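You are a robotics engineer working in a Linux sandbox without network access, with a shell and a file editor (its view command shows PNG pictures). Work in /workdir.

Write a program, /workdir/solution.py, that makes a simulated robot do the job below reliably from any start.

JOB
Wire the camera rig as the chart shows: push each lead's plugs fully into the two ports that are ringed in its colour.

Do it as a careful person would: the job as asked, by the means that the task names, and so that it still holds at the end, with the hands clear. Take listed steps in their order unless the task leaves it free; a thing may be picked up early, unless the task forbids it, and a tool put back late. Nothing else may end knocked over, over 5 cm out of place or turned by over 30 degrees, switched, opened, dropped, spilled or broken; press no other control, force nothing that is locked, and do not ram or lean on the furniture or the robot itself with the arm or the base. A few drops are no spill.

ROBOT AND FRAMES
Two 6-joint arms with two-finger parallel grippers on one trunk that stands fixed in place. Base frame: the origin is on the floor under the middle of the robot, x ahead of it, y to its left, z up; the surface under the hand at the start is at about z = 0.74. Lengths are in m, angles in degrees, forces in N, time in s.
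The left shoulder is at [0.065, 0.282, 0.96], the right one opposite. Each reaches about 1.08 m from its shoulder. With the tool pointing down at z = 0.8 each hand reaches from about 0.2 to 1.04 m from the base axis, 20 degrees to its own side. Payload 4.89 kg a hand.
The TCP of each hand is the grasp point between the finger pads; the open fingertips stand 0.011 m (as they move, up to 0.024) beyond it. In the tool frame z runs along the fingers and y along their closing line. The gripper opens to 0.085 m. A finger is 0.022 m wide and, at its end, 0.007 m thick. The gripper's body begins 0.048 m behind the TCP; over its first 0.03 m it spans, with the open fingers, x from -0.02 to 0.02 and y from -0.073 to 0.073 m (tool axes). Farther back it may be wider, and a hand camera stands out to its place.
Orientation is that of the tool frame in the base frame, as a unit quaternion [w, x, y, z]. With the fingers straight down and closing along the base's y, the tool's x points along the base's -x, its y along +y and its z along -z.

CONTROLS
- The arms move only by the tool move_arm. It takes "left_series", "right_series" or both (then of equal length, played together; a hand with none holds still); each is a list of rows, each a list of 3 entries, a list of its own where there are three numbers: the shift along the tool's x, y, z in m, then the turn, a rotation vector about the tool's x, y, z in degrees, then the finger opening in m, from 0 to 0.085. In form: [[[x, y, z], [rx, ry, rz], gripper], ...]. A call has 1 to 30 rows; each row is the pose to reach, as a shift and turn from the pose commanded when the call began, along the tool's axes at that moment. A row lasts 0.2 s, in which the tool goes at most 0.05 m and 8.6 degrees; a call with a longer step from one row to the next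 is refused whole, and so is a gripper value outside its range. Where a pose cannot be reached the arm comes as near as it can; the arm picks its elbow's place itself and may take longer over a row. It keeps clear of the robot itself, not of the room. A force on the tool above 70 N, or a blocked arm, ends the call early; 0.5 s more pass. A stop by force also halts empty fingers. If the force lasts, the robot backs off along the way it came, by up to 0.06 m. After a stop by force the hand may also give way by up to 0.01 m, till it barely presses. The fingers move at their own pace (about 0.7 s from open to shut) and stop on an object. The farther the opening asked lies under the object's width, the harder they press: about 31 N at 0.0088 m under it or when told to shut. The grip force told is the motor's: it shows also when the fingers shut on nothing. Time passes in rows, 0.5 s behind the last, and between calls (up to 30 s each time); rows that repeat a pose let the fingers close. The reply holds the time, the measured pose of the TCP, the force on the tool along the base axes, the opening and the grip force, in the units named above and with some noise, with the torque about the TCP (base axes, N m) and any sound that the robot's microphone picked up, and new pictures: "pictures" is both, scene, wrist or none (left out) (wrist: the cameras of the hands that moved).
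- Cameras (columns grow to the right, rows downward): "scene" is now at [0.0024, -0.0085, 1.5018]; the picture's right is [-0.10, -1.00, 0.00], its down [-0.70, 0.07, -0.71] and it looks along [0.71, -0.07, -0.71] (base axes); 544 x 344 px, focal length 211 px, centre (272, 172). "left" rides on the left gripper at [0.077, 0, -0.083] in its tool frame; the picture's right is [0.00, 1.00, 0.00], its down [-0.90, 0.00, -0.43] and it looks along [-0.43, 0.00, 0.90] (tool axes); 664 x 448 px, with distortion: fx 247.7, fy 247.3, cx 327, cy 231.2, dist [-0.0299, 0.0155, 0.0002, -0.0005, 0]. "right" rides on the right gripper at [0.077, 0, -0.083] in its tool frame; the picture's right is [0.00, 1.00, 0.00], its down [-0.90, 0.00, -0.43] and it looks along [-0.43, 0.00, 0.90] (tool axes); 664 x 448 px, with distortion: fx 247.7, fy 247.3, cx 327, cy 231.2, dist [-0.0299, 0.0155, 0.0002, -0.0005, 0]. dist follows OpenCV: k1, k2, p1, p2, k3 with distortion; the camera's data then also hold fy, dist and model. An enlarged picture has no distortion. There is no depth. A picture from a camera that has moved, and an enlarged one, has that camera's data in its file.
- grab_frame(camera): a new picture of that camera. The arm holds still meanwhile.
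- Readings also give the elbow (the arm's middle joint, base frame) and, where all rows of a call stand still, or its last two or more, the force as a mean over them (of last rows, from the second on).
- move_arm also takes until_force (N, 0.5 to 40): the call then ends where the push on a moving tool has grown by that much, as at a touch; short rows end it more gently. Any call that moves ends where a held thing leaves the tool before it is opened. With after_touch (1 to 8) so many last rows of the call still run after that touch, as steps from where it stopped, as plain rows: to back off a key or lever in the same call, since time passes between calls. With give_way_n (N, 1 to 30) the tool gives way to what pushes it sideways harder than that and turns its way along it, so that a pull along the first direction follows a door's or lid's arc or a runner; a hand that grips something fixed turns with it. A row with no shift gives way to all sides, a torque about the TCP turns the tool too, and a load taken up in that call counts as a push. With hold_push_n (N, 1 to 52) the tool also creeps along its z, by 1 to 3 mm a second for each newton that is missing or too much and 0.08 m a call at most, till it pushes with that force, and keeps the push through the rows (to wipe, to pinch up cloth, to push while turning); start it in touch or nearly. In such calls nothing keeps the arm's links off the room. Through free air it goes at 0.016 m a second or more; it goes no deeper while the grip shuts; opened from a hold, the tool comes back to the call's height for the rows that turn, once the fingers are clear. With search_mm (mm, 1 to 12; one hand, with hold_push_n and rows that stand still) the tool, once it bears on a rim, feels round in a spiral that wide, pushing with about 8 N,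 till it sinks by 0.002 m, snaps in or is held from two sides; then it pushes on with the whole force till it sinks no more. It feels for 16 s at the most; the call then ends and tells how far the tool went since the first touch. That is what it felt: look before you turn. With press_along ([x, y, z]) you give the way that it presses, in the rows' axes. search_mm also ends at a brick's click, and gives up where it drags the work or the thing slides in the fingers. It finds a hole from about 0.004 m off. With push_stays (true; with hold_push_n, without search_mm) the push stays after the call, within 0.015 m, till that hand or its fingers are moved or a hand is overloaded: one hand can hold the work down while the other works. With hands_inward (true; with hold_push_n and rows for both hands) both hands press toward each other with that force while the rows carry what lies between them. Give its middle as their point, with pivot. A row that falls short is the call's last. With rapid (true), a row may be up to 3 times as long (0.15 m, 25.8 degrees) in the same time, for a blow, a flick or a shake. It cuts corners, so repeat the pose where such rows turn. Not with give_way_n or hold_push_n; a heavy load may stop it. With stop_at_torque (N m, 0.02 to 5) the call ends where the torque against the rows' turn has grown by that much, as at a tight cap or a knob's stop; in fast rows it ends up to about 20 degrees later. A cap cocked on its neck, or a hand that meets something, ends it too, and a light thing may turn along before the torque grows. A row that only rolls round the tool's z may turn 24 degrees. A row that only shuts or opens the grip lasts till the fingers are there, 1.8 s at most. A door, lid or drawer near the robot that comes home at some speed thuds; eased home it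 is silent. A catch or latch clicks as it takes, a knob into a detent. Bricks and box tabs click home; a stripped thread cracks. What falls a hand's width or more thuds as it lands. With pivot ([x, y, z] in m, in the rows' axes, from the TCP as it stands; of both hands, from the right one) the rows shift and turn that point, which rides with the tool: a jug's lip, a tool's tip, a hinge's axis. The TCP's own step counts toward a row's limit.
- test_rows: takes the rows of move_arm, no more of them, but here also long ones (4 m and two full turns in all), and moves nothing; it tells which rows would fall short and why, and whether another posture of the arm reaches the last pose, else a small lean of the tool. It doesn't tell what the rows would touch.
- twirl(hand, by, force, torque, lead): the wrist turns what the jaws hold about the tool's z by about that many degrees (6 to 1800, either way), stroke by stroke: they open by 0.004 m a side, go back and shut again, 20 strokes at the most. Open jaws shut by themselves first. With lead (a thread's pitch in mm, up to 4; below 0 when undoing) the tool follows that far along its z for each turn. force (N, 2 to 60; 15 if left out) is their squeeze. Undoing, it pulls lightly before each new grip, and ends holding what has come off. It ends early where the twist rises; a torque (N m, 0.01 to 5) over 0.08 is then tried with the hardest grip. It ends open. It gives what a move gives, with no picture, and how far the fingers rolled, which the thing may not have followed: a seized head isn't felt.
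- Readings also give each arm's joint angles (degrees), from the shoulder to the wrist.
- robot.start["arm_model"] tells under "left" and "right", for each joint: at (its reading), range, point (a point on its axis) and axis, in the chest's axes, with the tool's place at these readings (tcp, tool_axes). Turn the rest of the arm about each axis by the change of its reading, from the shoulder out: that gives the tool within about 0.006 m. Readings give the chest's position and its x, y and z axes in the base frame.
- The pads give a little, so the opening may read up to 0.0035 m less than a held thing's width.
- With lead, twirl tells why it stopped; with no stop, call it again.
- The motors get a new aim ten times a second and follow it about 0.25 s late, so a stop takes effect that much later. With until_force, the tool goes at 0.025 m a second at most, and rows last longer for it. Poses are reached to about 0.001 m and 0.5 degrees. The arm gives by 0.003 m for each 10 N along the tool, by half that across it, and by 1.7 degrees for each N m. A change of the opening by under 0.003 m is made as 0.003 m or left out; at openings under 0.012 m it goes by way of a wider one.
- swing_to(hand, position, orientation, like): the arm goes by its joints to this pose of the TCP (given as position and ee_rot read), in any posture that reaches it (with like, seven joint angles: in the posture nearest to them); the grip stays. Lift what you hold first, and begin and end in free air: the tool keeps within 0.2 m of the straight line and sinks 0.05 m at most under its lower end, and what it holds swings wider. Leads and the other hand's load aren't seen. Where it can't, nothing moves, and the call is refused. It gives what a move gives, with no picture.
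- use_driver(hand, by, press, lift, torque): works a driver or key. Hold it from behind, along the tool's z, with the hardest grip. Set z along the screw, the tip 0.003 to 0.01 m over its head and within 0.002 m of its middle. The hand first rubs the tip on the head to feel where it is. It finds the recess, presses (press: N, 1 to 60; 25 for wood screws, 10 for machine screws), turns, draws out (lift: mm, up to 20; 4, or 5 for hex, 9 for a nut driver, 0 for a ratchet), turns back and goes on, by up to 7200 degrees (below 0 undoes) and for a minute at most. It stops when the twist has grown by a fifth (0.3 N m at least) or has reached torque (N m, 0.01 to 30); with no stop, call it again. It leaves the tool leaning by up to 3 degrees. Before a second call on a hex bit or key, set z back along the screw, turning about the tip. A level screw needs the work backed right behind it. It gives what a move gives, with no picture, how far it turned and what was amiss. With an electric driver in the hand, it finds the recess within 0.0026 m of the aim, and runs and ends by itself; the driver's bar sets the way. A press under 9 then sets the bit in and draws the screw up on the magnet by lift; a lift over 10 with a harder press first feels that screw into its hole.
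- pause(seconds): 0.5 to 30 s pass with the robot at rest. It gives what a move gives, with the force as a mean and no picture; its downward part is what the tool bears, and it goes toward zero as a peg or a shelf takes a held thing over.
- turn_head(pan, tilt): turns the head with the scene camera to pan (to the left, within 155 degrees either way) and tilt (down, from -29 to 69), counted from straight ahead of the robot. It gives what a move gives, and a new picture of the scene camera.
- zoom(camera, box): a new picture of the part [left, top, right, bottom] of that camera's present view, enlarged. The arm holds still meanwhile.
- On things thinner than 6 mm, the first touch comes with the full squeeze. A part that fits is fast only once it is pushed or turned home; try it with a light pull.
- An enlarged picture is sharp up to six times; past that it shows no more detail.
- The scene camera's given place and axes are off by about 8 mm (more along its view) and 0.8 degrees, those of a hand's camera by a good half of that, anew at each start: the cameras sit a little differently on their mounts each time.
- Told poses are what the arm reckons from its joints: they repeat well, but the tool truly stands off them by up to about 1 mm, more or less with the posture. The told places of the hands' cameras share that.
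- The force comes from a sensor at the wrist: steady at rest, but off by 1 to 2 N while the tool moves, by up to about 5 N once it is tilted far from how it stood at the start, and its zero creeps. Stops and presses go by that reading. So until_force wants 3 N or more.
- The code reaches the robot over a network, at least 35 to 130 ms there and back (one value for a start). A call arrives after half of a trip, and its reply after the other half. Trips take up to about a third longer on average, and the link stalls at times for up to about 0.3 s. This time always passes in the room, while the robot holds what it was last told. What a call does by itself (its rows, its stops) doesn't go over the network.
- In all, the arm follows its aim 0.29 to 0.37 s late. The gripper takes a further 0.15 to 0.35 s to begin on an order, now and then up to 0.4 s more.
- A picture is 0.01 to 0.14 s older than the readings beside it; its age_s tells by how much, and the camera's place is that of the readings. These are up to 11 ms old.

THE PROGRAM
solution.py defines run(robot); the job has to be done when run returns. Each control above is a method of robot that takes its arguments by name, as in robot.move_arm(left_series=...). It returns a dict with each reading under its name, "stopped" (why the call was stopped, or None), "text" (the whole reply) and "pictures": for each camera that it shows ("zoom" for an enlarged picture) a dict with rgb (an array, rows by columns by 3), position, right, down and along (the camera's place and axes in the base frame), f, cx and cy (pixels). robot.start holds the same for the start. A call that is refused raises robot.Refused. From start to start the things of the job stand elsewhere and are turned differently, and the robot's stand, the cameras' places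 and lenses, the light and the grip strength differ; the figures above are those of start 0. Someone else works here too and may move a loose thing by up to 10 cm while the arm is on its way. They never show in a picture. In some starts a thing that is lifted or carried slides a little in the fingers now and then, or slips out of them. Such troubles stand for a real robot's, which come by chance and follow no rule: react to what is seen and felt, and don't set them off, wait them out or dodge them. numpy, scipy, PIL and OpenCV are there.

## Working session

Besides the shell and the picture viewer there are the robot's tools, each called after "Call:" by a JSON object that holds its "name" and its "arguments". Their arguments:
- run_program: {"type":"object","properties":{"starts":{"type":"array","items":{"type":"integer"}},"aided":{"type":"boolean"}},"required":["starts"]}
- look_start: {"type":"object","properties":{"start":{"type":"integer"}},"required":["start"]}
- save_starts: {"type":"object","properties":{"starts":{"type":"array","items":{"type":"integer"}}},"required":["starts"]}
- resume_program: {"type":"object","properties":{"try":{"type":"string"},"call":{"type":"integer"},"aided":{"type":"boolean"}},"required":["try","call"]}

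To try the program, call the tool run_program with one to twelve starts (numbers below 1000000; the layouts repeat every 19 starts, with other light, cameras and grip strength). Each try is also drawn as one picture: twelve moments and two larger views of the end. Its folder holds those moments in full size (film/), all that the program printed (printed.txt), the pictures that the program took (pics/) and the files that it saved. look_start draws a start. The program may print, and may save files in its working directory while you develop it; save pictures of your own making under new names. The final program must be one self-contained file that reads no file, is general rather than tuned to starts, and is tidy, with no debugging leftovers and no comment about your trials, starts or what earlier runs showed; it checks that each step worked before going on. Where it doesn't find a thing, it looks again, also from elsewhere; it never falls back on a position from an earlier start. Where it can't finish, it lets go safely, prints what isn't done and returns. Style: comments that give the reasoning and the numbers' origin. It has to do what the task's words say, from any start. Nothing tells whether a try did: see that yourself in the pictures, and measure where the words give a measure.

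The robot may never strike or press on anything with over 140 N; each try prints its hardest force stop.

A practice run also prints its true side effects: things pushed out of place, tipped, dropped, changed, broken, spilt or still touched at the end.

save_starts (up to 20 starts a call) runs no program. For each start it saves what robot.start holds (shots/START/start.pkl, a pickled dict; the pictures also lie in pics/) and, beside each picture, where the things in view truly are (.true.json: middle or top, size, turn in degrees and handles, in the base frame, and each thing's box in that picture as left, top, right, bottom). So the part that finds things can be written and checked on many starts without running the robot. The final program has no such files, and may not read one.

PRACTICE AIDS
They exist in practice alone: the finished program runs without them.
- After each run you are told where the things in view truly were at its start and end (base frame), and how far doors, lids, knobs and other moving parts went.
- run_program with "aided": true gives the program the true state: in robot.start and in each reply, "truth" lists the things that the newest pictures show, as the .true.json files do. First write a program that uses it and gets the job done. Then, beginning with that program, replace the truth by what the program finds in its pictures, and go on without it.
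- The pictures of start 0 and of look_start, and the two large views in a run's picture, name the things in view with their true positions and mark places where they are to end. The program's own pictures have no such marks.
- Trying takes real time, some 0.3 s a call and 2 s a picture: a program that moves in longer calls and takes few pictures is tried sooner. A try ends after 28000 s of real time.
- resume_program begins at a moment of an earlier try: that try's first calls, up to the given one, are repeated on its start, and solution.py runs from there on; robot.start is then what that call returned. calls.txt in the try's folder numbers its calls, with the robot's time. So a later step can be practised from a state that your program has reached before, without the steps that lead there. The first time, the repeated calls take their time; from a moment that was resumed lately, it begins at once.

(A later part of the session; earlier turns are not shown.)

```bash
cd /workdir; cat src/a_head.py; ls -la . src dev runs
```

```text
"""Wire the camera rig: each lead goes into the two ports that are ringed in its colour.

The plugs lie flat and the ports face up, so a plug is taken by a corner of the pads with the
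tool leaning about 45 degrees one way, and pushed in with the tool leaning as much the other way.
Such a grip lets the plug swivel under a side load of 2 to 3 N. That rules out feeling for the
hole, so the plug is aimed by sight: the holding hand's camera and the idle hand's camera, a
quarter turn apart, both see the plug and the rings, and so tell where the one is over the other.

The back row (the devices) is wired first and the front row (the hub) last, because the hand
reaches over the hub to get at the devices.

Lengths are in m, angles in degrees, forces in N.
"""
import itertools

import cv2
import numpy as np
from scipy.optimize import least_squares
from scipy.spatial.transform import Rotation

# Hue range and least saturation of each colour. In the hand cameras the hues lie at about 5, 23,
# 46, 130, 221 and 280, and shift by up to 10 with the light. The beige trays (saturation up to
# 0.35) and the teal mat (hue 154 to 179) set the limits for yellow and for green.
COLOURS = {
    "red": (-14, 13, 0.48),
    "orange": (14, 33, 0.55),
    "yellow": (36, 64, 0.55),
    "green": (95, 149, 0.40),
    "blue": (207, 243, 0.40),
    "purple": (252, 310, 0.30),
}
MAT = (150, 200, 0.15)

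# The plugs, as measured in enlarged pictures: width and thickness of the body (equal where it is
# round), width and length of the metal tip. Behind the body a boot tapers to the cord.
PLUGS = {
    "blue": (0.016, 0.012, 0.012, 0.010),
    "green": (0.016, 0.012, 0.012, 0.010),
    "yellow": (0.012, 0.012, 0.0035, 0.014),
    "orange": (0.012, 0.012, 0.0035, 0.014),
    "purple": (0.012, 0.012, 0.0055, 0.010),
    "red": (0.012, 0.012, 0.0055, 0.010),
}
BODY = 0.028
BOOT = 0.010

# The rig, as measured in pictures, in its own frame: origin amid the hub's rings, x toward the
# devices, y along the hub. The ports themselves are measured anew at each start.
RING_RADIUS = 0.015
HUB_HEIGHT = 0.0405                                        # of the hub's top over the table
RIG_BOXES = np.array([
    [[-0.041, -0.164, -0.05], [0.142, 0.164, -0.028]],     # plate
    [[-0.031, -0.132, -0.05], [0.019, 0.132, 0.0]],        # hub
    [[0.064, -0.158, -0.05], [0.132, 0.158, 0.012]],       # devices, with their lenses
    [[0.070, 0.005, -0.05], [0.132, 0.058, 0.018]],        # lamp
])
CHART_FOOT = 0.165      # the chart stands no nearer than this behind the hub's rings,
CHART_LEAN = 0.33       # leans back by this much for each m of height
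CHART_HEIGHT = 0.27     # and is this high

# The far corner of a nearly shut pad in the tool frame (half a finger's width, and the 0.024 m
# that the tips stand beyond the TCP), and how far behind the body's face the pads take a plug:
# from 0.016 m on, the pads' other corner stays off the port's face.
PAD_X, PAD_Z = 0.011, 0.0235
GRIP_BACK = 0.019
FULLY_OPEN = 0.085

TABLE_GUESS = 0.74      # from the task; serves only until the rings are measured
UP = np.array([0.0, 0.0, 1.0])
TOOL_DOWN = np.diag([-1.0, 1.0, -1.0])


class Setback(Exception):
    """A step did not work; the message says what was seen or felt."""


# ---------------------------------------------------------------- geometry

def unit(v):
    return v / np.linalg.norm(v, axis=-1, keepdims=True)


def turn(axis, degrees):
    return cv2.Rodrigues(np.asarray(axis, float) * np.radians(degrees))[0]


def heading(v):
    return np.degrees(np.arctan2(v[1], v[0]))


def tool_axes(yaw, lean):
    """The tool pointing down, leant toward +x by `lean`, then turned about the vertical."""
    return turn(UP, yaw) @ turn([0, 1, 0], -lean) @ TOOL_DOWN


class Pose:
    """A rigid placement: position p and axes R (as columns)."""

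    def __init__(self, p=(0.0, 0.0, 0.0), R=np.eye(3)):
        self.p, self.R = np.array(p, float), np.array(R, float)

    @staticmethod
    def of(step):
        """From a shift and a rotation vector in radians."""
        return Pose(step[:3], cv2.Rodrigues(np.array(step[3:6], float))[0])

    def __matmul__(self, other):
        return Pose(self.p + self.R @ other.p, self.R @ other.R)

    def inverse(self):
        return Pose(-self.R.T @ self.p, self.R.T)

    def place(self, points):
        return np.asarray(points) @ self.R.T + self.p

    def local(self, points):
        return (np.asarray(points) - self.p) @ self.R

    def shifted(self, shift):
        return Pose(self.p + shift, self.R)

    def step_to(self, other):
        """The shift and rotation vector, in this pose's axes, that lead to the other pose."""
        return np.r_[self.local(other.p), Rotation.from_matrix(self.R.T @ other.R).as_rotvec()]

    def gap_to(self, other):
        """Distance and angle to the other pose."""
        step = self.step_to(other)
        return np.linalg.norm(step[:3]), np.degrees(np.linalg.norm(step[3:]))

    def toward(self, other, share):
        return self @ Pose.of(self.step_to(other) * share)


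def box_distance(points, low, high):
    """Signed distance of points from a box that lies along the axes."""
    beyond = np.maximum(low - points, points - high)
    return np.linalg.norm(np.maximum(beyond, 0), axis=-1) + np.minimum(beyond.max(-1), 0)


def circle(radius, count):
    angles = np.arange(count) * 2 * np.pi / count
    return radius * np.c_[np.cos(angles), np.sin(angles), np.zeros(count)]
.:
total 40
drwxr-xr-x  8 agent agent 4096 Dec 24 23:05 .
drwxr-xr-x 22 root  root  4096 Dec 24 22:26 ..
drwxr-xr-x  2 agent agent 4096 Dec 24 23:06 dev
drwxr-xr-x  2 agent agent 4096 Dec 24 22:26 pics
drwxr-xr-x  9 agent agent 4096 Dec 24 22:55 runs
drwxr-xr-x 21 agent agent 4096 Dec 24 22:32 shots
-rw-r--r--  1 agent agent 4785 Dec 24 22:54 solution.py
drwxr-xr-x  2 agent agent 4096 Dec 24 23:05 src
drwxr-xr-x  3 agent agent 4096 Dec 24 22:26 start0

dev:
total 4356
drwxr-xr-x 2 agent agent    4096 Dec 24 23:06 .
drwxr-xr-x 8 agent agent    4096 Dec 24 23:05 ..
-rw-r--r-- 1 agent agent    3278 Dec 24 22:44 base.py
-rw-r--r-- 1 agent agent    1230 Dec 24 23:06 cal0.pkl
-rw-r--r-- 1 agent agent    1854 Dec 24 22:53 col.py
-rw-r--r-- 1 agent agent    2281 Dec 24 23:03 dim.py
-rw-r--r-- 1 agent agent     647 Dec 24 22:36 e1.py
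-rw-r--r-- 1 agent agent    1274 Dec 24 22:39 e2.py
-rw-r--r-- 1 agent agent     640 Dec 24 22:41 e3.py
-rw-r--r-- 1 agent agent    1631 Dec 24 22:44 e4.py
-rw-r--r-- 1 agent agent    1507 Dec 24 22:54 e5.py
-rw-r--r-- 1 agent agent 1303329 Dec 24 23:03 m1.png
-rw-r--r-- 1 agent agent 2478695 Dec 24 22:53 m2.png
-rw-r--r-- 1 agent agent     593 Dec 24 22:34 mont.py
-rw-r--r-- 1 agent agent  604512 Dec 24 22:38 obs.pkl
-rw-r--r-- 1 agent agent    3228 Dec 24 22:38 rigm.py
-rw-r--r-- 1 agent agent    1210 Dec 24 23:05 t1.py
-rw-r--r-- 1 agent agent     246 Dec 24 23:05 t_vis.py
-rw-r--r-- 1 agent agent    1403 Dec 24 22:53 wall.py

runs:
total 36
drwxr-xr-x 9 agent agent 4096 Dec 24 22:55 .
drwxr-xr-x 8 agent agent 4096 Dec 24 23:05 ..
drwxr-xr-x 3 agent agent 4096 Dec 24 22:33 002_start1
drwxr-xr-x 4 agent agent 4096 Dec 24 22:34 003_start0
drwxr-xr-x 4 agent agent 4096 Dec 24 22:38 004_start0
drwxr-xr-x 4 agent agent 4096 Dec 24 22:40 005_start0
drwxr-xr-x 4 agent agent 4096 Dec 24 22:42 006_start0
drwxr-xr-x 4 agent agent 4096 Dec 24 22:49 007_start0
drwxr-xr-x 4 agent agent 4096 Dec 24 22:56 008_start0

src:
total 40
drwxr-xr-x 2 agent agent  4096 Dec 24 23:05 .
drwxr-xr-x 8 agent agent  4096 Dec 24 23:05 ..
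-rw-r--r-- 1 agent agent  5472 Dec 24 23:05 a_head.py
-rw-r--r-- 1 agent agent 23965 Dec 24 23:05 b_vision.py
```

```bash
cd /workdir; cat src/b_vision.py
```

```text
# ---------------------------------------------------------------- pictures

def sample(image, uv):
    """Bilinear values of a picture at an array of pixels; zero outside it."""
    flat = np.clip(uv.reshape(-1, 2), -9, 9999).astype(np.float32)
    padded = np.zeros((-(-len(flat) // 1024) * 1024, 2), np.float32)    # remap wants a 2D map
    padded[:len(flat)] = flat
    values = cv2.remap(image, padded.reshape(-1, 1024, 2), None, cv2.INTER_LINEAR)
    return values.reshape(-1, *image.shape[2:])[:len(flat)].reshape(uv.shape[:-1] + image.shape[2:])


def camera_pose(picture):
    axes = np.stack([picture["right"], picture["down"], picture["along"]], 1)
    return Pose(picture["position"], Rotation.from_matrix(axes).as_matrix())


class View:
    """A picture without distortion, and where it was taken from."""

    def __init__(self, picture, camera, mount_error=Pose()):
        self.camera = camera
        self.rgb = picture["rgb"].astype(np.float32) / 255
        self.hsv = cv2.cvtColor(cv2.GaussianBlur(self.rgb, (0, 0), 0.6), cv2.COLOR_RGB2HSV)
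        self.told = camera_pose(picture)
        self.pose = self.told @ mount_error
        self.f = picture["f"]
        self.centre = np.array([picture["cx"], picture["cy"]]) - 0.5    # to pixel indices
        self.size = np.array(self.rgb.shape[1::-1])
        self.masks = {}

    def project(self, points, pose=None):
        seen = (pose or self.pose).local(points)
        return seen[..., :2] / np.maximum(seen[..., 2:], 1e-3) * self.f + self.centre

    def rays(self, uv):
        flat = (np.asarray(uv) - self.centre) / self.f
        return unit(np.concatenate([flat, np.ones_like(flat[..., :1])], -1) @ self.pose.R.T)

    def at_height(self, uv, z):
        rays = self.rays(uv)
        return self.pose.p + rays * (z - self.pose.p[2]) / np.minimum(rays[..., 2:], -1e-3)

    def pixels_per_m(self, point):
        return self.f / self.pose.local(point)[2]

    def shows(self, uv, margin=0):
        return np.all((uv > margin) & (uv < self.size - 1 - margin), -1)

    def mask(self, colour):
        if colour not in self.masks:
            low, high, saturation = COLOURS.get(colour, MAT)
            hue, sat, value = np.moveaxis(self.hsv, -1, 0)
            # Black parts have a random hue, so some absolute colourfulness is asked for too.
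            fits = ((hue - low) % 360 <= high - low) & (sat > saturation) & (sat * value > 0.06)
            self.masks[colour] = fits.astype(np.float32)
        return self.masks[colour]

    def from_above(self, image, middle, reach, cell):
        """The image laid on the level plane through `middle`, and the place of each cell."""
        steps = np.arange(-reach, reach, cell)
        grid = middle + np.stack(np.meshgrid(steps, steps, [0.0], indexing="ij"), -1)[:, :, 0]
        return sample(image, self.project(grid)), grid

    def edges(self, colour, uv, normals, reach):
        """Where the colour ends along each outward normal, within `reach` pixels of uv."""
        steps = np.arange(-np.ceil(reach) - 3, np.ceil(reach) + 3.1, 0.5)
        inside = sample(self.mask(colour), uv[:, None] + steps[:, None] * normals[:, None])
        sums = np.cumsum(inside, 1)
        drop = (2 * sums[:, 6:-6] - sums[:, :-12] - sums[:, 12:]) / 6      # 3 px before - after
        best = np.argmax(drop - 0.2 * np.abs(steps[6:-6]) / reach, 1)
        rough = uv + (steps[6:-6][best] + 0.25)[:, None] * normals
        # The mask's border depends on its thresholds. The true edge lies where the blur has mixed
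        # the colours of both sides equally; the sum of the inner colour's shares finds that place.
        across = np.arange(-3.5, 3.6, 0.5)
        profile = sample(self.rgb, rough[:, None] + across[:, None] * normals[:, None])
        inner, outer = profile[:, :2].mean(1), profile[:, -2:].mean(1)
        contrast = np.maximum(np.sum((inner - outer) ** 2, 1), 1e-6)
        share = np.einsum("nkc,nc->nk", profile - outer[:, None], inner - outer) / contrast[:, None]
        offset = np.clip(share, 0, 1).sum(1) * 0.5 - 3.75
        found = (drop[np.arange(len(uv)), best] > 0.7) & self.shows(rough, 4)
        return rough + offset[:, None] * normals, found


# ---------------------------------------------------------------- the rig

def ring_blobs(view, z):
    """Colour and middle of each blob that would be a round ring if it lay at height z."""
    blobs = []
    for colour in COLOURS:
        mask = cv2.morphologyEx(view.mask(colour).astype(np.uint8), cv2.MORPH_CLOSE, np.ones((3, 3)))
        for contour in cv2.findContours(mask, cv2.RETR_EXTERNAL, cv2.CHAIN_APPROX_NONE)[0]:
            if len(contour) < 16:
                continue
            flat = view.at_height(contour[:, 0], z)[:, :2].astype(np.float32)
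            middle, sides, _ = cv2.minAreaRect(flat)
            filled = cv2.contourArea(flat) > 0.6 * sides[0] * sides[1]      # a disc fills 0.79
            if filled and 1.35 * RING_RADIUS < min(sides) and max(sides) < 2.8 * RING_RADIUS:
                blobs.append((colour, np.array([*middle, z])))
    return blobs


def ring_rows(blobs):
    """The hub's and the devices' rings among the blobs, by (colour, row), or None.

    Of each colour the hub's ring is the nearest to the robot and the device's the next: the
    chart's dots lie behind both. Both rows have to come out straight.
    """
    if not blobs:
        return None
    middle = np.median([point for _, point in blobs], 0)
    rings = {}
    for colour in COLOURS:
        points = [p for c, p in blobs if c == colour and np.linalg.norm(p - middle) < 0.25]
        if len(points) < 2:
            return None
        rings[colour, "hub"], rings[colour, "device"] = sorted(points, key=lambda p: p[0])[:2]
    for row in ("hub", "device"):
        points = np.array([rings[colour, row][:2] for colour in COLOURS])
        if np.linalg.svd(points - points.mean(0))[1][1] > 0.03:
            return None
    return rings


def ring_edges(view, colour, middle, reach):
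    """Points of a ring's rim (from its middle), the edges seen near them, and their normals."""
    rim = circle(RING_RADIUS, 40)
    uv = view.project(middle + rim)
    along = unit(np.roll(uv, -1, 0) - np.roll(uv, 1, 0))
    normals = np.c_[along[:, 1], -along[:, 0]]
    normals *= np.sign(np.sum(normals * (uv - uv.mean(0))))
    seen, found = view.edges(colour, uv, normals, max(2, reach * view.pixels_per_m(middle)))
    return rim[found], seen[found], normals[found]


class Rig:
    """Where the rig stands, where its ports are on it, and which of them are plugged."""

    # Told tool poses are off by up to 1 mm and 0.1 degrees with the posture, so each view is
    # allowed a nudge of its own. Edges are found to about 0.1 mm, but their errors go together
    # along a ring, so they are trusted less.
    NUDGE = np.r_[[0.0006] * 3, np.radians([0.12] * 3)]
    MOUNT = np.r_[[0.006] * 3, np.radians([0.8] * 3)]
    EDGE = 0.0003

    def __init__(self, rings):
        self.plugged = set()
        self.set_rings(rings)

    def set_rings(self, rings):
        hub = np.array([rings[colour, "hub"] for colour in COLOURS])
        along = np.linalg.svd(hub[:, :2] - hub[:, :2].mean(0))[2][0]
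        self.pose = Pose(hub.mean(0), turn(UP, heading(along * np.sign(along[1])) - 90))
        self.ports = {key: self.pose.local(point) for key, point in rings.items()}

    def port(self, key):
        return self.pose.place(self.ports[key])

    def rings(self):
        return np.array([self.port(key) for key in self.ports])

    def table(self):
        return self.pose.p[2] - HUB_HEIGHT

    def gather(self, view, reach):
        """The ring edges of a view: ring number, rim point, pixel, and weighted normal."""
        parts = []
        for number, key in enumerate(self.ports):
            middle = self.port(key)
            rim, seen, normals = ring_edges(view, key[0], middle, reach)
            weighted = normals / (view.pixels_per_m(middle) * self.EDGE)
            parts.append((np.full(len(rim), number), rim, seen, weighted))
        return [np.concatenate(column) for column in zip(*parts)]

    def calibrate(self, views):
        """Fit the rings and each camera's mounting error to views from several sides."""
        cameras = sorted({view.camera for view in views})
        mounts = {camera: np.zeros(6) for camera in cameras}
        blobs = [ring_blobs(view, self.pose.p[2] + 0.005) for view in views]

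        def blob_middles(index, _):
            """As gather does, but from the blobs, which are found from much farther off."""
            view, rows = views[index], []
            for colour, point in blobs[index]:
                for number, key in enumerate(self.ports):
                    if key[0] == colour and np.linalg.norm(point - self.port(key)) < 0.045:
                        rows += [(number, np.zeros(3), view.project(point), normal)
                                 for normal in np.eye(2) / (view.pixels_per_m(point) * 0.001)]
            if not rows:
                raise Setback("a view of the rig shows no ring")
            return [np.array(column) for column in zip(*rows)]

        def rim_edges(index, reach):
            return self.gather(views[index], reach)

        for finder, reach in ((blob_middles, 0), (rim_edges, 0.004), (rim_edges, 0.0012)):
            marks = [finder(index, reach) for index in range(len(views))]
            start = self.rings()
            first_nudge = start.size + 6 * len(cameras)

            def unpack(x):
                mount = dict(zip(cameras, x[start.size:first_nudge].reshape(-1, 6) * self.MOUNT))
                nudges = x[first_nudge:].reshape(-1, 6) * self.NUDGE
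                poses = [view.told @ Pose.of(mount[view.camera] + nudge)
                         for view, nudge in zip(views, nudges)]
                return start + x[:start.size].reshape(-1, 3) * 0.02, mount, poses

            def misfit(x):
                rings, _, poses = unpack(x)
                return np.concatenate([x] + [
                    np.sum((view.project(rings[number] + rim, pose) - seen) * normals, 1)
                    for view, pose, (number, rim, seen, normals) in zip(views, poses, marks)])

            guess = np.r_[np.zeros(start.size), *(mounts[c] / self.MOUNT for c in cameras),
                          np.zeros(6 * len(views))]
            fit = least_squares(misfit, guess, loss="soft_l1", x_scale="jac", max_nfev=25)
            rings, mounts, poses = unpack(fit.x)
            self.set_rings(dict(zip(self.ports, rings)))
            for view, pose in zip(views, poses):
                view.pose = pose
        good = np.abs(fit.fun[len(guess):]) < 1.5
        counts = np.bincount(np.concatenate([m[0] for m in marks])[good], minlength=len(self.ports))
        note("calibrate", counts, "rms", np.sqrt(np.mean(fit.fun[len(guess):][good] ** 2)) * self.EDGE * 1000, good.mean(), "nudges", np.abs(fit.x[first_nudge:]).max())  #DEV
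        if counts.min() < 60 or good.mean() < 0.8:
            raise Setback("the views of the rings do not agree")
        return {camera: Pose.of(mount) for camera, mount in mounts.items()}

    def register(self, views):
        """Fit the rig's place, and a nudge for each view, to the rings. True if they fit."""
        before, bases = self.pose, [view.pose for view in views]
        local = np.array(list(self.ports.values()))
        x = np.zeros(3 + 6 * len(views))

        def unpack(x):
            rig = before @ Pose.of([x[0] * 0.002, x[1] * 0.002, 0, 0, 0, x[2] * 0.005])
            nudges = x[3:].reshape(-1, 6) * self.NUDGE
            return rig, [base @ Pose.of(nudge) for base, nudge in zip(bases, nudges)]

        def misfit(x):
            rig, poses = unpack(x)
            rings = rig.place(local)
            return np.concatenate([x] + [
                np.sum((view.project(rings[number] + rim, pose) - seen) * normals, 1)
                for view, pose, (number, rim, seen, normals) in zip(views, poses, marks)])

        for reach in (0.004, 0.0015, 0.0008):
            marks = [self.gather(view, reach) for view in views]
            fit = least_squares(misfit, x, loss="soft_l1", f_scale=0.7, max_nfev=15)
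            x = fit.x
            self.pose, poses = unpack(x)
            for view, pose in zip(views, poses):
                view.pose = pose
        good = np.split(np.abs(fit.fun[len(x):]) < 1, np.cumsum([len(m[0]) for m in marks])[:-1])
        # A ring counts when 15 of its 40 rim points fit; chance edges reach about a third of that.
        whole = [np.sum(np.bincount(m[0][g], minlength=1) >= 15) for m, g in zip(marks, good)]
        note("register", whole, [int(g.sum()) for g in good], "rig", x[:3].round(2), "nudges", x[3:].round(1))  #DEV
        if max(whole) >= 2 and sum(whole) >= len(views) + 1:
            return True
        self.pose = before
        for view, base in zip(views, bases):
            view.pose = base
        return False

    def find_again(self, view):
        """Find a rig that was moved: try the poses that put two of its rings on two blobs."""
        blobs = ring_blobs(view, self.pose.p[2] + 0.005)
        pairs = [(self.ports[key], point) for colour, point in blobs
                 for key in self.ports if key[0] == colour]
        best, most = None, 2
        for (own_a, seen_a), (own_b, seen_b) in itertools.combinations(pairs, 2):
            span = np.linalg.norm(own_a - own_b)
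            if span > 0.04 and abs(span - np.linalg.norm(seen_a - seen_b)) < 0.01:
                axes = turn(UP, heading(seen_b - seen_a) - heading(own_b - own_a))
                pose = Pose([*(seen_a - axes @ own_a)[:2], self.pose.p[2]], axes)
                misses = np.array([np.linalg.norm((pose.place(a) - b)[:2]) for a, b in pairs])
                votes = np.sum(np.maximum(0, 1 - (misses / 0.015) ** 2))
                if votes > most and pose.gap_to(self.pose)[1] < 45:
                    best, most = pose, votes
        if best is None:
            return False
        before, self.pose = self.pose, best
        if self.register([view]):
            return True
        self.pose = before
        return False


# ---------------------------------------------------------------- the plugs

class Plug:
    """The shape of a colour's plugs.

    In a plug's frame the origin is the middle of the face that meets the port, z runs along
    the tip and y across the wider side.
    """

    def __init__(self, colour):
        self.colour = colour
        self.width, self.thickness, tip_width, self.tip = PLUGS[colour]
        self.flat = self.width > self.thickness
        corners = np.array([[1, 1, 0], [-1, 1, 0], [-1, -1, 0], [1, -1, 0]]) / 2
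        if self.flat:
            section = corners * [self.thickness, self.width, 0]
            tip = corners * [0.0045, tip_width, 0]
        else:
            section, tip = circle(self.width / 2, 32), circle(tip_width / 2, 12)
        self.parts = [
            np.r_[section, section - BODY * UP],
            np.r_[circle(0.0036, 16) - BODY * UP, circle(0.0022, 16) - (BODY + BOOT) * UP],
            np.r_[tip, tip + self.tip * UP],
        ]
        # A flat pattern (along, across) for the rough search: what is coloured, and what is not.
        side = self.width / 2 + (0.0035 if self.flat else 0.0025)
        self.coloured = np.array(
            [(s, t) for s in np.linspace(-0.002, 0.002 - BODY, 6) for t in (-0.004, 0, 0.004)]
            + [(-BODY - s, 0) for s in (0.002, 0.004, 0.006, 0.008, 0.010, 0.012)])
        self.plain = np.array(
            [(s, t) for s in np.linspace(-0.002, 0.002 - BODY, 6) for t in (-side, side)]
            + [(s, t) for s in (0.004, 0.007) for t in (-0.004, 0, 0.004)]
            + [(-BODY - s, t) for s in (0.005, 0.008) for t in (-0.006, 0.006)])

    @staticmethod
    def frame(face, axis, across):
        across = unit(across - axis * (across @ axis))
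        return Pose(face, np.c_[np.cross(across, axis), across, axis])

    def likeness(self, views, faces, axes, hand=None):
        """For each guess, how well the pattern fits the colour: 1 at best, 0 for no likeness."""
        total = 0
        for view in views:
            sides = unit(np.cross(axes, faces - view.pose.p))
            shares = []
            for pattern in (self.coloured, self.plain):
                points = (faces[:, None] + pattern[:, :1] * axes[:, None]
                          + pattern[:, 1:] * sides[:, None])
                values = sample(view.mask(self.colour), view.project(points))
                free = ~hand.hides(view, points) if hand else np.ones(values.shape)
                shares.append((values * free).sum(1) / np.maximum(free.sum(1), len(pattern) / 2))
            total = total + shares[0] - shares[1]
        return total / len(views)

    def search(self, views, middles, axes, hand=None):
        """The best of the guesses at the body's middle and axis, improved by random steps."""
        dice = np.random.default_rng(0)
        for spread in (1.0, 0.7, 0.45, 0.3, 0.15, 0):
            scores = self.likeness(views, middles + axes * BODY / 2, axes, hand)
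            kept = np.repeat(np.argsort(-scores)[:30], 30)
            score = scores[kept[0]]
            steps = dice.normal(size=(2, len(kept), 3)) * spread
            steps[:, ::30] = 0
            middles, axes = middles[kept] + steps[0] * 0.002, unit(axes[kept] + steps[1] * 0.15)
        return middles[0] + axes[0] * BODY / 2, axes[0], score

    def outline(self, view, pose, hand):
        """Points of the body's and the boot's silhouette that should show, and their normals."""
        corners = [view.project(pose.place(part)).astype(np.float32) for part in self.parts]
        hulls = [cv2.convexHull(uv, returnPoints=False)[:, 0] for uv in corners]
        scale = view.pixels_per_m(pose.p)
        points, normals = [], []
        for number in (0, 1):
            ring = np.r_[hulls[number], hulls[number][:1]]
            uv, solid = corners[number][ring], self.parts[number][ring]
            run = np.r_[0, np.cumsum(np.linalg.norm(np.diff(uv, axis=0), axis=1))]
            stops = np.arange(0, run[-1], 0.001 * scale)
            on_part = np.stack([np.interp(stops, run, column) for column in solid.T], 1)
            pixels = view.project(pose.place(on_part))
            ahead, behind = unit(np.roll(pixels, -1, 0) - pixels), unit(pixels - np.roll(pixels, 1, 0))
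            outward = unit(ahead + behind)[:, ::-1] * [1, -1]
            outward *= np.sign(np.sum(outward * (pixels - pixels.mean(0))))
            # Corners are rounded, the cord leaves the boot's end, and the parts cover each other.
            keep = (np.sum(ahead * behind, 1) > 0.9) & (on_part[:, 2] > 0.001 - BODY - BOOT)
            for other in {0, 1, 2} - {number}:
                hull = corners[other][hulls[other]]
                keep &= [cv2.pointPolygonTest(hull, tuple(p), True) < -0.0006 * scale for p in pixels]
            keep &= view.shows(pixels, 4)
            if hand:
                keep &= ~hand.hides(view, pose.place(on_part))
            points.append(on_part[keep])
            normals.append(outward[keep])
        return np.concatenate(points), np.concatenate(normals)

    def fit(self, views, pose, hand=None, firm=0.0):
        """Fit the pose to the edges in the views; also the least share of an outline that fits.

        `firm` holds the plug's turn about its own axis, which a round plug does not show.
        """
        holds = np.r_[[1 / 0.004] * 3, [1 / 0.15] * 2, firm + (3 if self.flat else 300)]
        for reach in (0.003, 0.0018, 0.001, 0.0007):
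            marks, counts = [], []
            for view in views:
                points, normals = self.outline(view, pose, hand)
                if len(points) < 12:
                    return pose, 0.0
                scale = view.pixels_per_m(pose.p)
                seen, found = view.edges(self.colour, view.project(pose.place(points)), normals,
                                         max(2, reach * scale))
                marks.append((points[found], seen[found], normals[found] / (scale * 0.0002)))
                counts.append(len(points))

            def misfit(step):
                moved = pose @ Pose.of(step)
                return np.concatenate([step * holds] + [
                    np.sum((view.project(moved.place(points)) - seen) * normals, 1)
                    for view, (points, seen, normals) in zip(views, marks)])

            result = least_squares(misfit, np.zeros(6), loss="cauchy", f_scale=max(1, reach / 0.0008),
                                   x_scale=[0.001] * 3 + [0.05] * 3, max_nfev=15)
            pose = pose @ Pose.of(result.x)
        good = np.split(np.abs(result.fun[6:]) < 2, np.cumsum([len(m[0]) for m in marks])[:-1])
        self.last = marks, good, counts  #DEV
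        return pose, min(g.sum() / count for g, count in zip(good, counts))

    def fit_lying(self, views, middle, table):
        """The pose of a loose plug that the first view shows in the direction of `middle`."""
        dice, count = np.random.default_rng(0), 12000
        # Most lie level on the table or a tray; some lie higher, or lean on something.
        raised = dice.random(count) < 0.5
        heights = table + np.where(raised, dice.uniform(0.006, 0.06, count), 0.009)
        ray = middle - views[0].pose.p
        middles = views[0].pose.p + np.outer((heights - views[0].pose.p[2]) / ray[2], ray)
        middles[:, :2] += dice.normal(size=(count, 2)) * 0.003
        yaws = dice.uniform(0, 2 * np.pi, count)
        axes = unit(np.c_[np.cos(yaws), np.sin(yaws), raised * dice.normal(size=count) * 0.6])
        face, axis, _ = self.search(views, middles, axes)
        level = self.frame(face, axis, np.cross(UP, axis))
        rolls = (0, 90, 45, 135) if self.flat else (0,)
        return max((self.fit(views, level @ Pose(R=turn(UP, roll))) for roll in rolls),
                   key=lambda result: result[1])

    def blobs(self, view, middle, reach, hidden):
        """Middles of the blobs near `middle` that are as thick as a body, the likeliest first.

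        `hidden` are sets of points; what lies behind their outlines is left out.
        """
        mask = view.mask(self.colour).copy()
        for points in hidden:
            hull = cv2.convexHull(np.round(view.project(points)).astype(np.int32))
            cv2.fillConvexPoly(mask, hull, 0)
        flat, grid = view.from_above(mask, middle, reach, 0.001)
        disc = cv2.getStructuringElement(cv2.MORPH_ELLIPSE, (8, 8))      # a cord is 4 mm thick
        thick = cv2.morphologyEx((flat > 0.5).astype(np.uint8), cv2.MORPH_OPEN, disc)
        count, labels = cv2.connectedComponents(thick)
        body_area, blobs = self.width * BODY * 1e6, []
        for label in range(1, count):
            cells = grid[labels == label]
            if 0.25 * body_area < len(cells) < 3.5 * body_area:
                blobs.append((abs(np.log(len(cells) / body_area)), cells.mean(0)))
        return [point for _, point in sorted(blobs, key=lambda blob: blob[0])]


class Fingers:
    """Two fingers as they stand, to tell what they hide from the other hand's camera."""

    def __init__(self, side, tool, gap):
        self.side, self.tool, self.gap = side, tool, gap

    def hides(self, view, points):
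        if view.camera == self.side:        # a hand's own camera looks along the gap
            return np.zeros(points.shape[:-1], bool)
        eye, points = self.tool.local(view.pose.p), self.tool.local(points)
        hidden = np.zeros(points.shape[:-1], bool)
        for depth in (0.0, 0.007, 0.014):   # through the nearer finger, with a margin of 1.5 mm
            y = np.sign(eye[1]) * (self.gap / 2 + depth)
            met = points + (eye - points) * ((y - points[..., 1:2]) / (eye[1] - points[..., 1:2]))
            hidden |= (np.abs(met[..., 0]) < PAD_X + 0.0015) & (met[..., 2] < PAD_Z + 0.0015)
        return hidden
```

```bash
cd /workdir; cat dev/base.py; cat dev/t_vis.py; cat dev/t1.py; cat dev/e5.py
```

```text
import numpy as np, pickle, cv2, time
from scipy.spatial.transform import Rotation as Rot
def quat2R(q): return Rot.from_quat([q[1],q[2],q[3],q[0]]).as_matrix()
def R2quat(R):
    q=Rot.from_matrix(R).as_quat(); return [float(q[3]),float(q[0]),float(q[1]),float(q[2])]
DOWN=np.diag([-1.,1,-1])
def Rz(d): return Rot.from_euler('z',d,degrees=True).as_matrix()
def Ry(d): return Rot.from_euler('y',d,degrees=True).as_matrix()
def Rx(d): return Rot.from_euler('x',d,degrees=True).as_matrix()
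CAMP=np.array([0.077,0,-0.083]); CAMA=np.array([-0.43,0,0.903])
class Bot:
    def __init__(s,robot):
        s.r=robot; s.last=robot.start; s.log=[]
        s.cmd={h:s.pose(h) for h in('left','right')}
        s.grip={h:min(0.085,robot.start[h+'_finger_gap']) for h in('left','right')}
    def pose(s,h): return np.array(s.last[h+'_position'],float),quat2R(s.last[h+'_ee_rot'])
    def move(s,h,p=None,R=None,g=None,v=0.04,w=7.5,hold=0,**kw):
        p0,R0=s.cmd[h]
        p=p0 if p is None else np.array(p,float); R=R0 if R is None else R
        g=s.grip[h] if g is None else g
        d=R0.T@(p-p0); rv=np.degrees(Rot.from_matrix(R0.T@R).as_rotvec())
        n=max(1,int(np.ceil(max(np.linalg.norm(d)/v,np.linalg.norm(rv)/w))))
        if n+hold>30:
            s.move(h,(p+p0)/2,R0@Rot.from_rotvec(np.radians(rv/2)).as_matrix(),g,v,w,**kw)
            return s.move(h,p,R,g,v,w,hold,**kw)
        rows=[[(d*k/n).tolist(),(rv*k/n).tolist(),float(g)] for k in range(1,n+1)]
        rows+=[rows[-1]]*hold
        t=time.time()
        s.last=s.r.move_arm(**{h+'_series':rows},**kw); s.grip[h]=g
        if s.last['stopped'] or kw.get('hold_push_n') or 'out of reach' in s.last['text']:
            print('STOP',s.last['stopped']); s.cmd[h]=s.pose(h)
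        else: s.cmd[h]=(p,R)
        q,Q=s.pose(h)
        print('t=%.1f'%s.last['clock'],h,'at',q,'err mm',np.round((q-p)*1000,1),'deg %.2f'%np.degrees(Rot.from_matrix(Q.T@R).magnitude()),'F',s.last[h+'_wrist_force'],'gap',s.last[h+'_finger_gap'],s.last[h+'_grasp_force'],[l for l in s.last['text'].split('\n') if not l.startswith(('left_','right_','chest','head','clock','left joints allow','right joints allow'))],'T',s.last[h+'_wrist_torque'])
        return s.last
    def pic(s,c,box=None,tag=''):
        r=s.r.zoom(camera=c,box=box) if box else s.r.grab_frame(camera=c)
        p=dict(r['pictures']['zoom' if box else c]); p['cam']=c; p['tag']=tag
        if c!='scene' and c+'_position' in r: s.last=r
        if c!='scene': p['tool']=s.pose(c); p['gap']=s.last[c+'_finger_gap']; p['q']=s.last[c+'_joint angles']
        p['truth']=r.get('truth')
        s.log.append(p); return p
    def save(s,name='log.pkl'): pickle.dump(s.log,open(name,'wb'))
def look_pose(target,R,dist):
    return np.array(target)-R@(CAMP+CAMA*dist)

def truth(b,name):
    r=b.r.grab_frame(camera='scene')
    T=[t for t in r['truth'] if t['name'].startswith(name)]
    for t in T: print('   ',t)
    return T
def gpoint(a):
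    s,co=np.sin(np.radians(a)),np.cos(np.radians(a))
    return np.array([-0.011+0.00275/s,0,0.0235-0.00275/co])
def pick(b,h,c,yaw,a=45,g=0.03):
    R=Rz(yaw)@Ry(a)@DOWN
    p=np.array(c)-R@gpoint(a)
    b.move(h,p+[0,0,0.07],R,g=g)
    b.move(h,p+[0,0,0.0015],hold=1)
    b.move(h,g=0.0)
    b.move(h,b.cmd[h][0]+[0,0,0.1])
import sys,pickle,time
src=''.join(open('/workdir/src/'+f).read() for f in('a_head.py','b_vision.py'))
note=print
exec(src)
np.set_printoptions(precision=4,suppress=True,linewidth=200)
L=pickle.load(open('/workdir/runs/004_start0/log.pkl','rb'))
exec(open('/workdir/dev/t_vis.py').read())
def und(p):
    if 'dist' not in p: return p
    K=np.array([[p['f'],0,p['cx']-.5],[0,p['fy'],p['cy']-.5],[0,0,1]]); K2=K.copy(); K2[1,1]=K2[0,0]
    return dict(p,rgb=cv2.undistort(p['rgb'],K,p['dist'],None,K2))
for i in range(0,28,2):
    v=View(und(L[i]),L[i]['cam']); b=ring_blobs(v,0.785); print(i,len(b),ring_rows(b) is not None,end='; ')
idx=[4,5,7,9,11,17,25,27,29,31,24]
views=[View(und(L[i]),L[i]['cam']) for i in idx]
v=View(und(L[5]),'right'); b=ring_blobs(v,0.785); print(b)
t=time.time()
rings={}
P={'red':(-.109,-.032,.006),'orange':(-.022,-.091,.012),'yellow':(.022,.091,.012),'green':(.065,-.135,.012),'blue':(.109,.135,.012),'purple':(-.065,.032,.018)}
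for c,(a,b,z) in P.items():
    rings[c,'hub']=np.array([.755,a-.04,.785]); rings[c,'device']=np.array([.88,b-.04,.785])
rig=Rig(rings)
try: m=rig.calibrate(views)
except Setback as e: print(e); raise
print(time.time()-t)
for k,p in rig.ports.items(): print(k,p)
print(rig.pose.p,heading(rig.pose.R[:,0]))
for c in m: s=Pose().step_to(m[c]); print(c,s[:3]*1000,np.degrees(s[3:]))
pickle.dump(({k:rig.port(k) for k in rig.ports},{c:(m[c].p,m[c].R) for c in m}),open('/workdir/dev/cal0.pkl','wb'))
def tr(b,h,name):
    p=b.pic('scene',[150,105,400,215])
    for t in p['truth']:
        if t['name']==name+' plug': print('     ',t['name'],t['centre'],t['yaw'],t['tilt'])
def run(robot):
    import io,contextlib
    b=Bot(robot); h='left'; a=55
    b.move('right',[0.60,-0.45,1.05],DOWN)
    pick(b,h,[0.656,0.229,0.75],-3,a=a)
    tr(b,h,'purple')
    R2=Rz(-1.3)@Ry(a-90)@DOWN
    b.move(h,[0.70,0.21,0.86],R2); tr(b,h,'purple')
    port=np.array([0.8667,-0.0112,0.7979])
    p2=port+[0,0,0.026]-R2@gpoint(a)
    for q in ([0.76,0.16,0.86],[0.80,0.10,0.86],[0.83,0.04,0.86],p2+[0,0,0.01]):
        b.move(h,q,R2,v=0.015); tr(b,h,'purple')
    b.move(h,p2+[0.0005,0,0.002],hold=1)
    b.move(h,p2+[0.0005,0,-0.026],v=0.004,hold=1)
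    b.move(h,g=0.03)
    b.move(h,b.pose(h)[0]-R2[:,2]*0.08)
    b.move(h,[0.66,0.3,0.95],DOWN)
    tr(b,h,'purple'); b.pic(h)
    # blue: quick test of the push
    c=np.array([0.663,0.352,0.75]); c[0]+=0.003
    pick(b,h,c,-3,a=a,g=0.032)
    b.move(h,[0.72,0.32,0.86],R2); tr(b,h,'blue')
    port=np.array([0.8677,0.0915,0.7926])
    p2=port+[0,0,0.0265]-R2@gpoint(a)
    for q in ([0.78,0.25,0.86],[0.82,0.17,0.86],p2+[0,0,0.012]):
        b.move(h,q,R2,v=0.015); tr(b,h,'blue')
    b.move(h,p2+[0.0005,0.0005,0.005],hold=1)
    for k in range(1,10):
        r=b.move(h,p2+[0.0005,0.0005,0.005-0.004*k],hold=1)
    tr(b,h,'blue')
    b.move(h,g=0.03)
    b.move(h,b.pose(h)[0]-R2[:,2]*0.08)
    b.move(h,[0.66,0.3,0.95],DOWN)
    tr(b,h,'blue'); b.pic(h)
    b.save()
```

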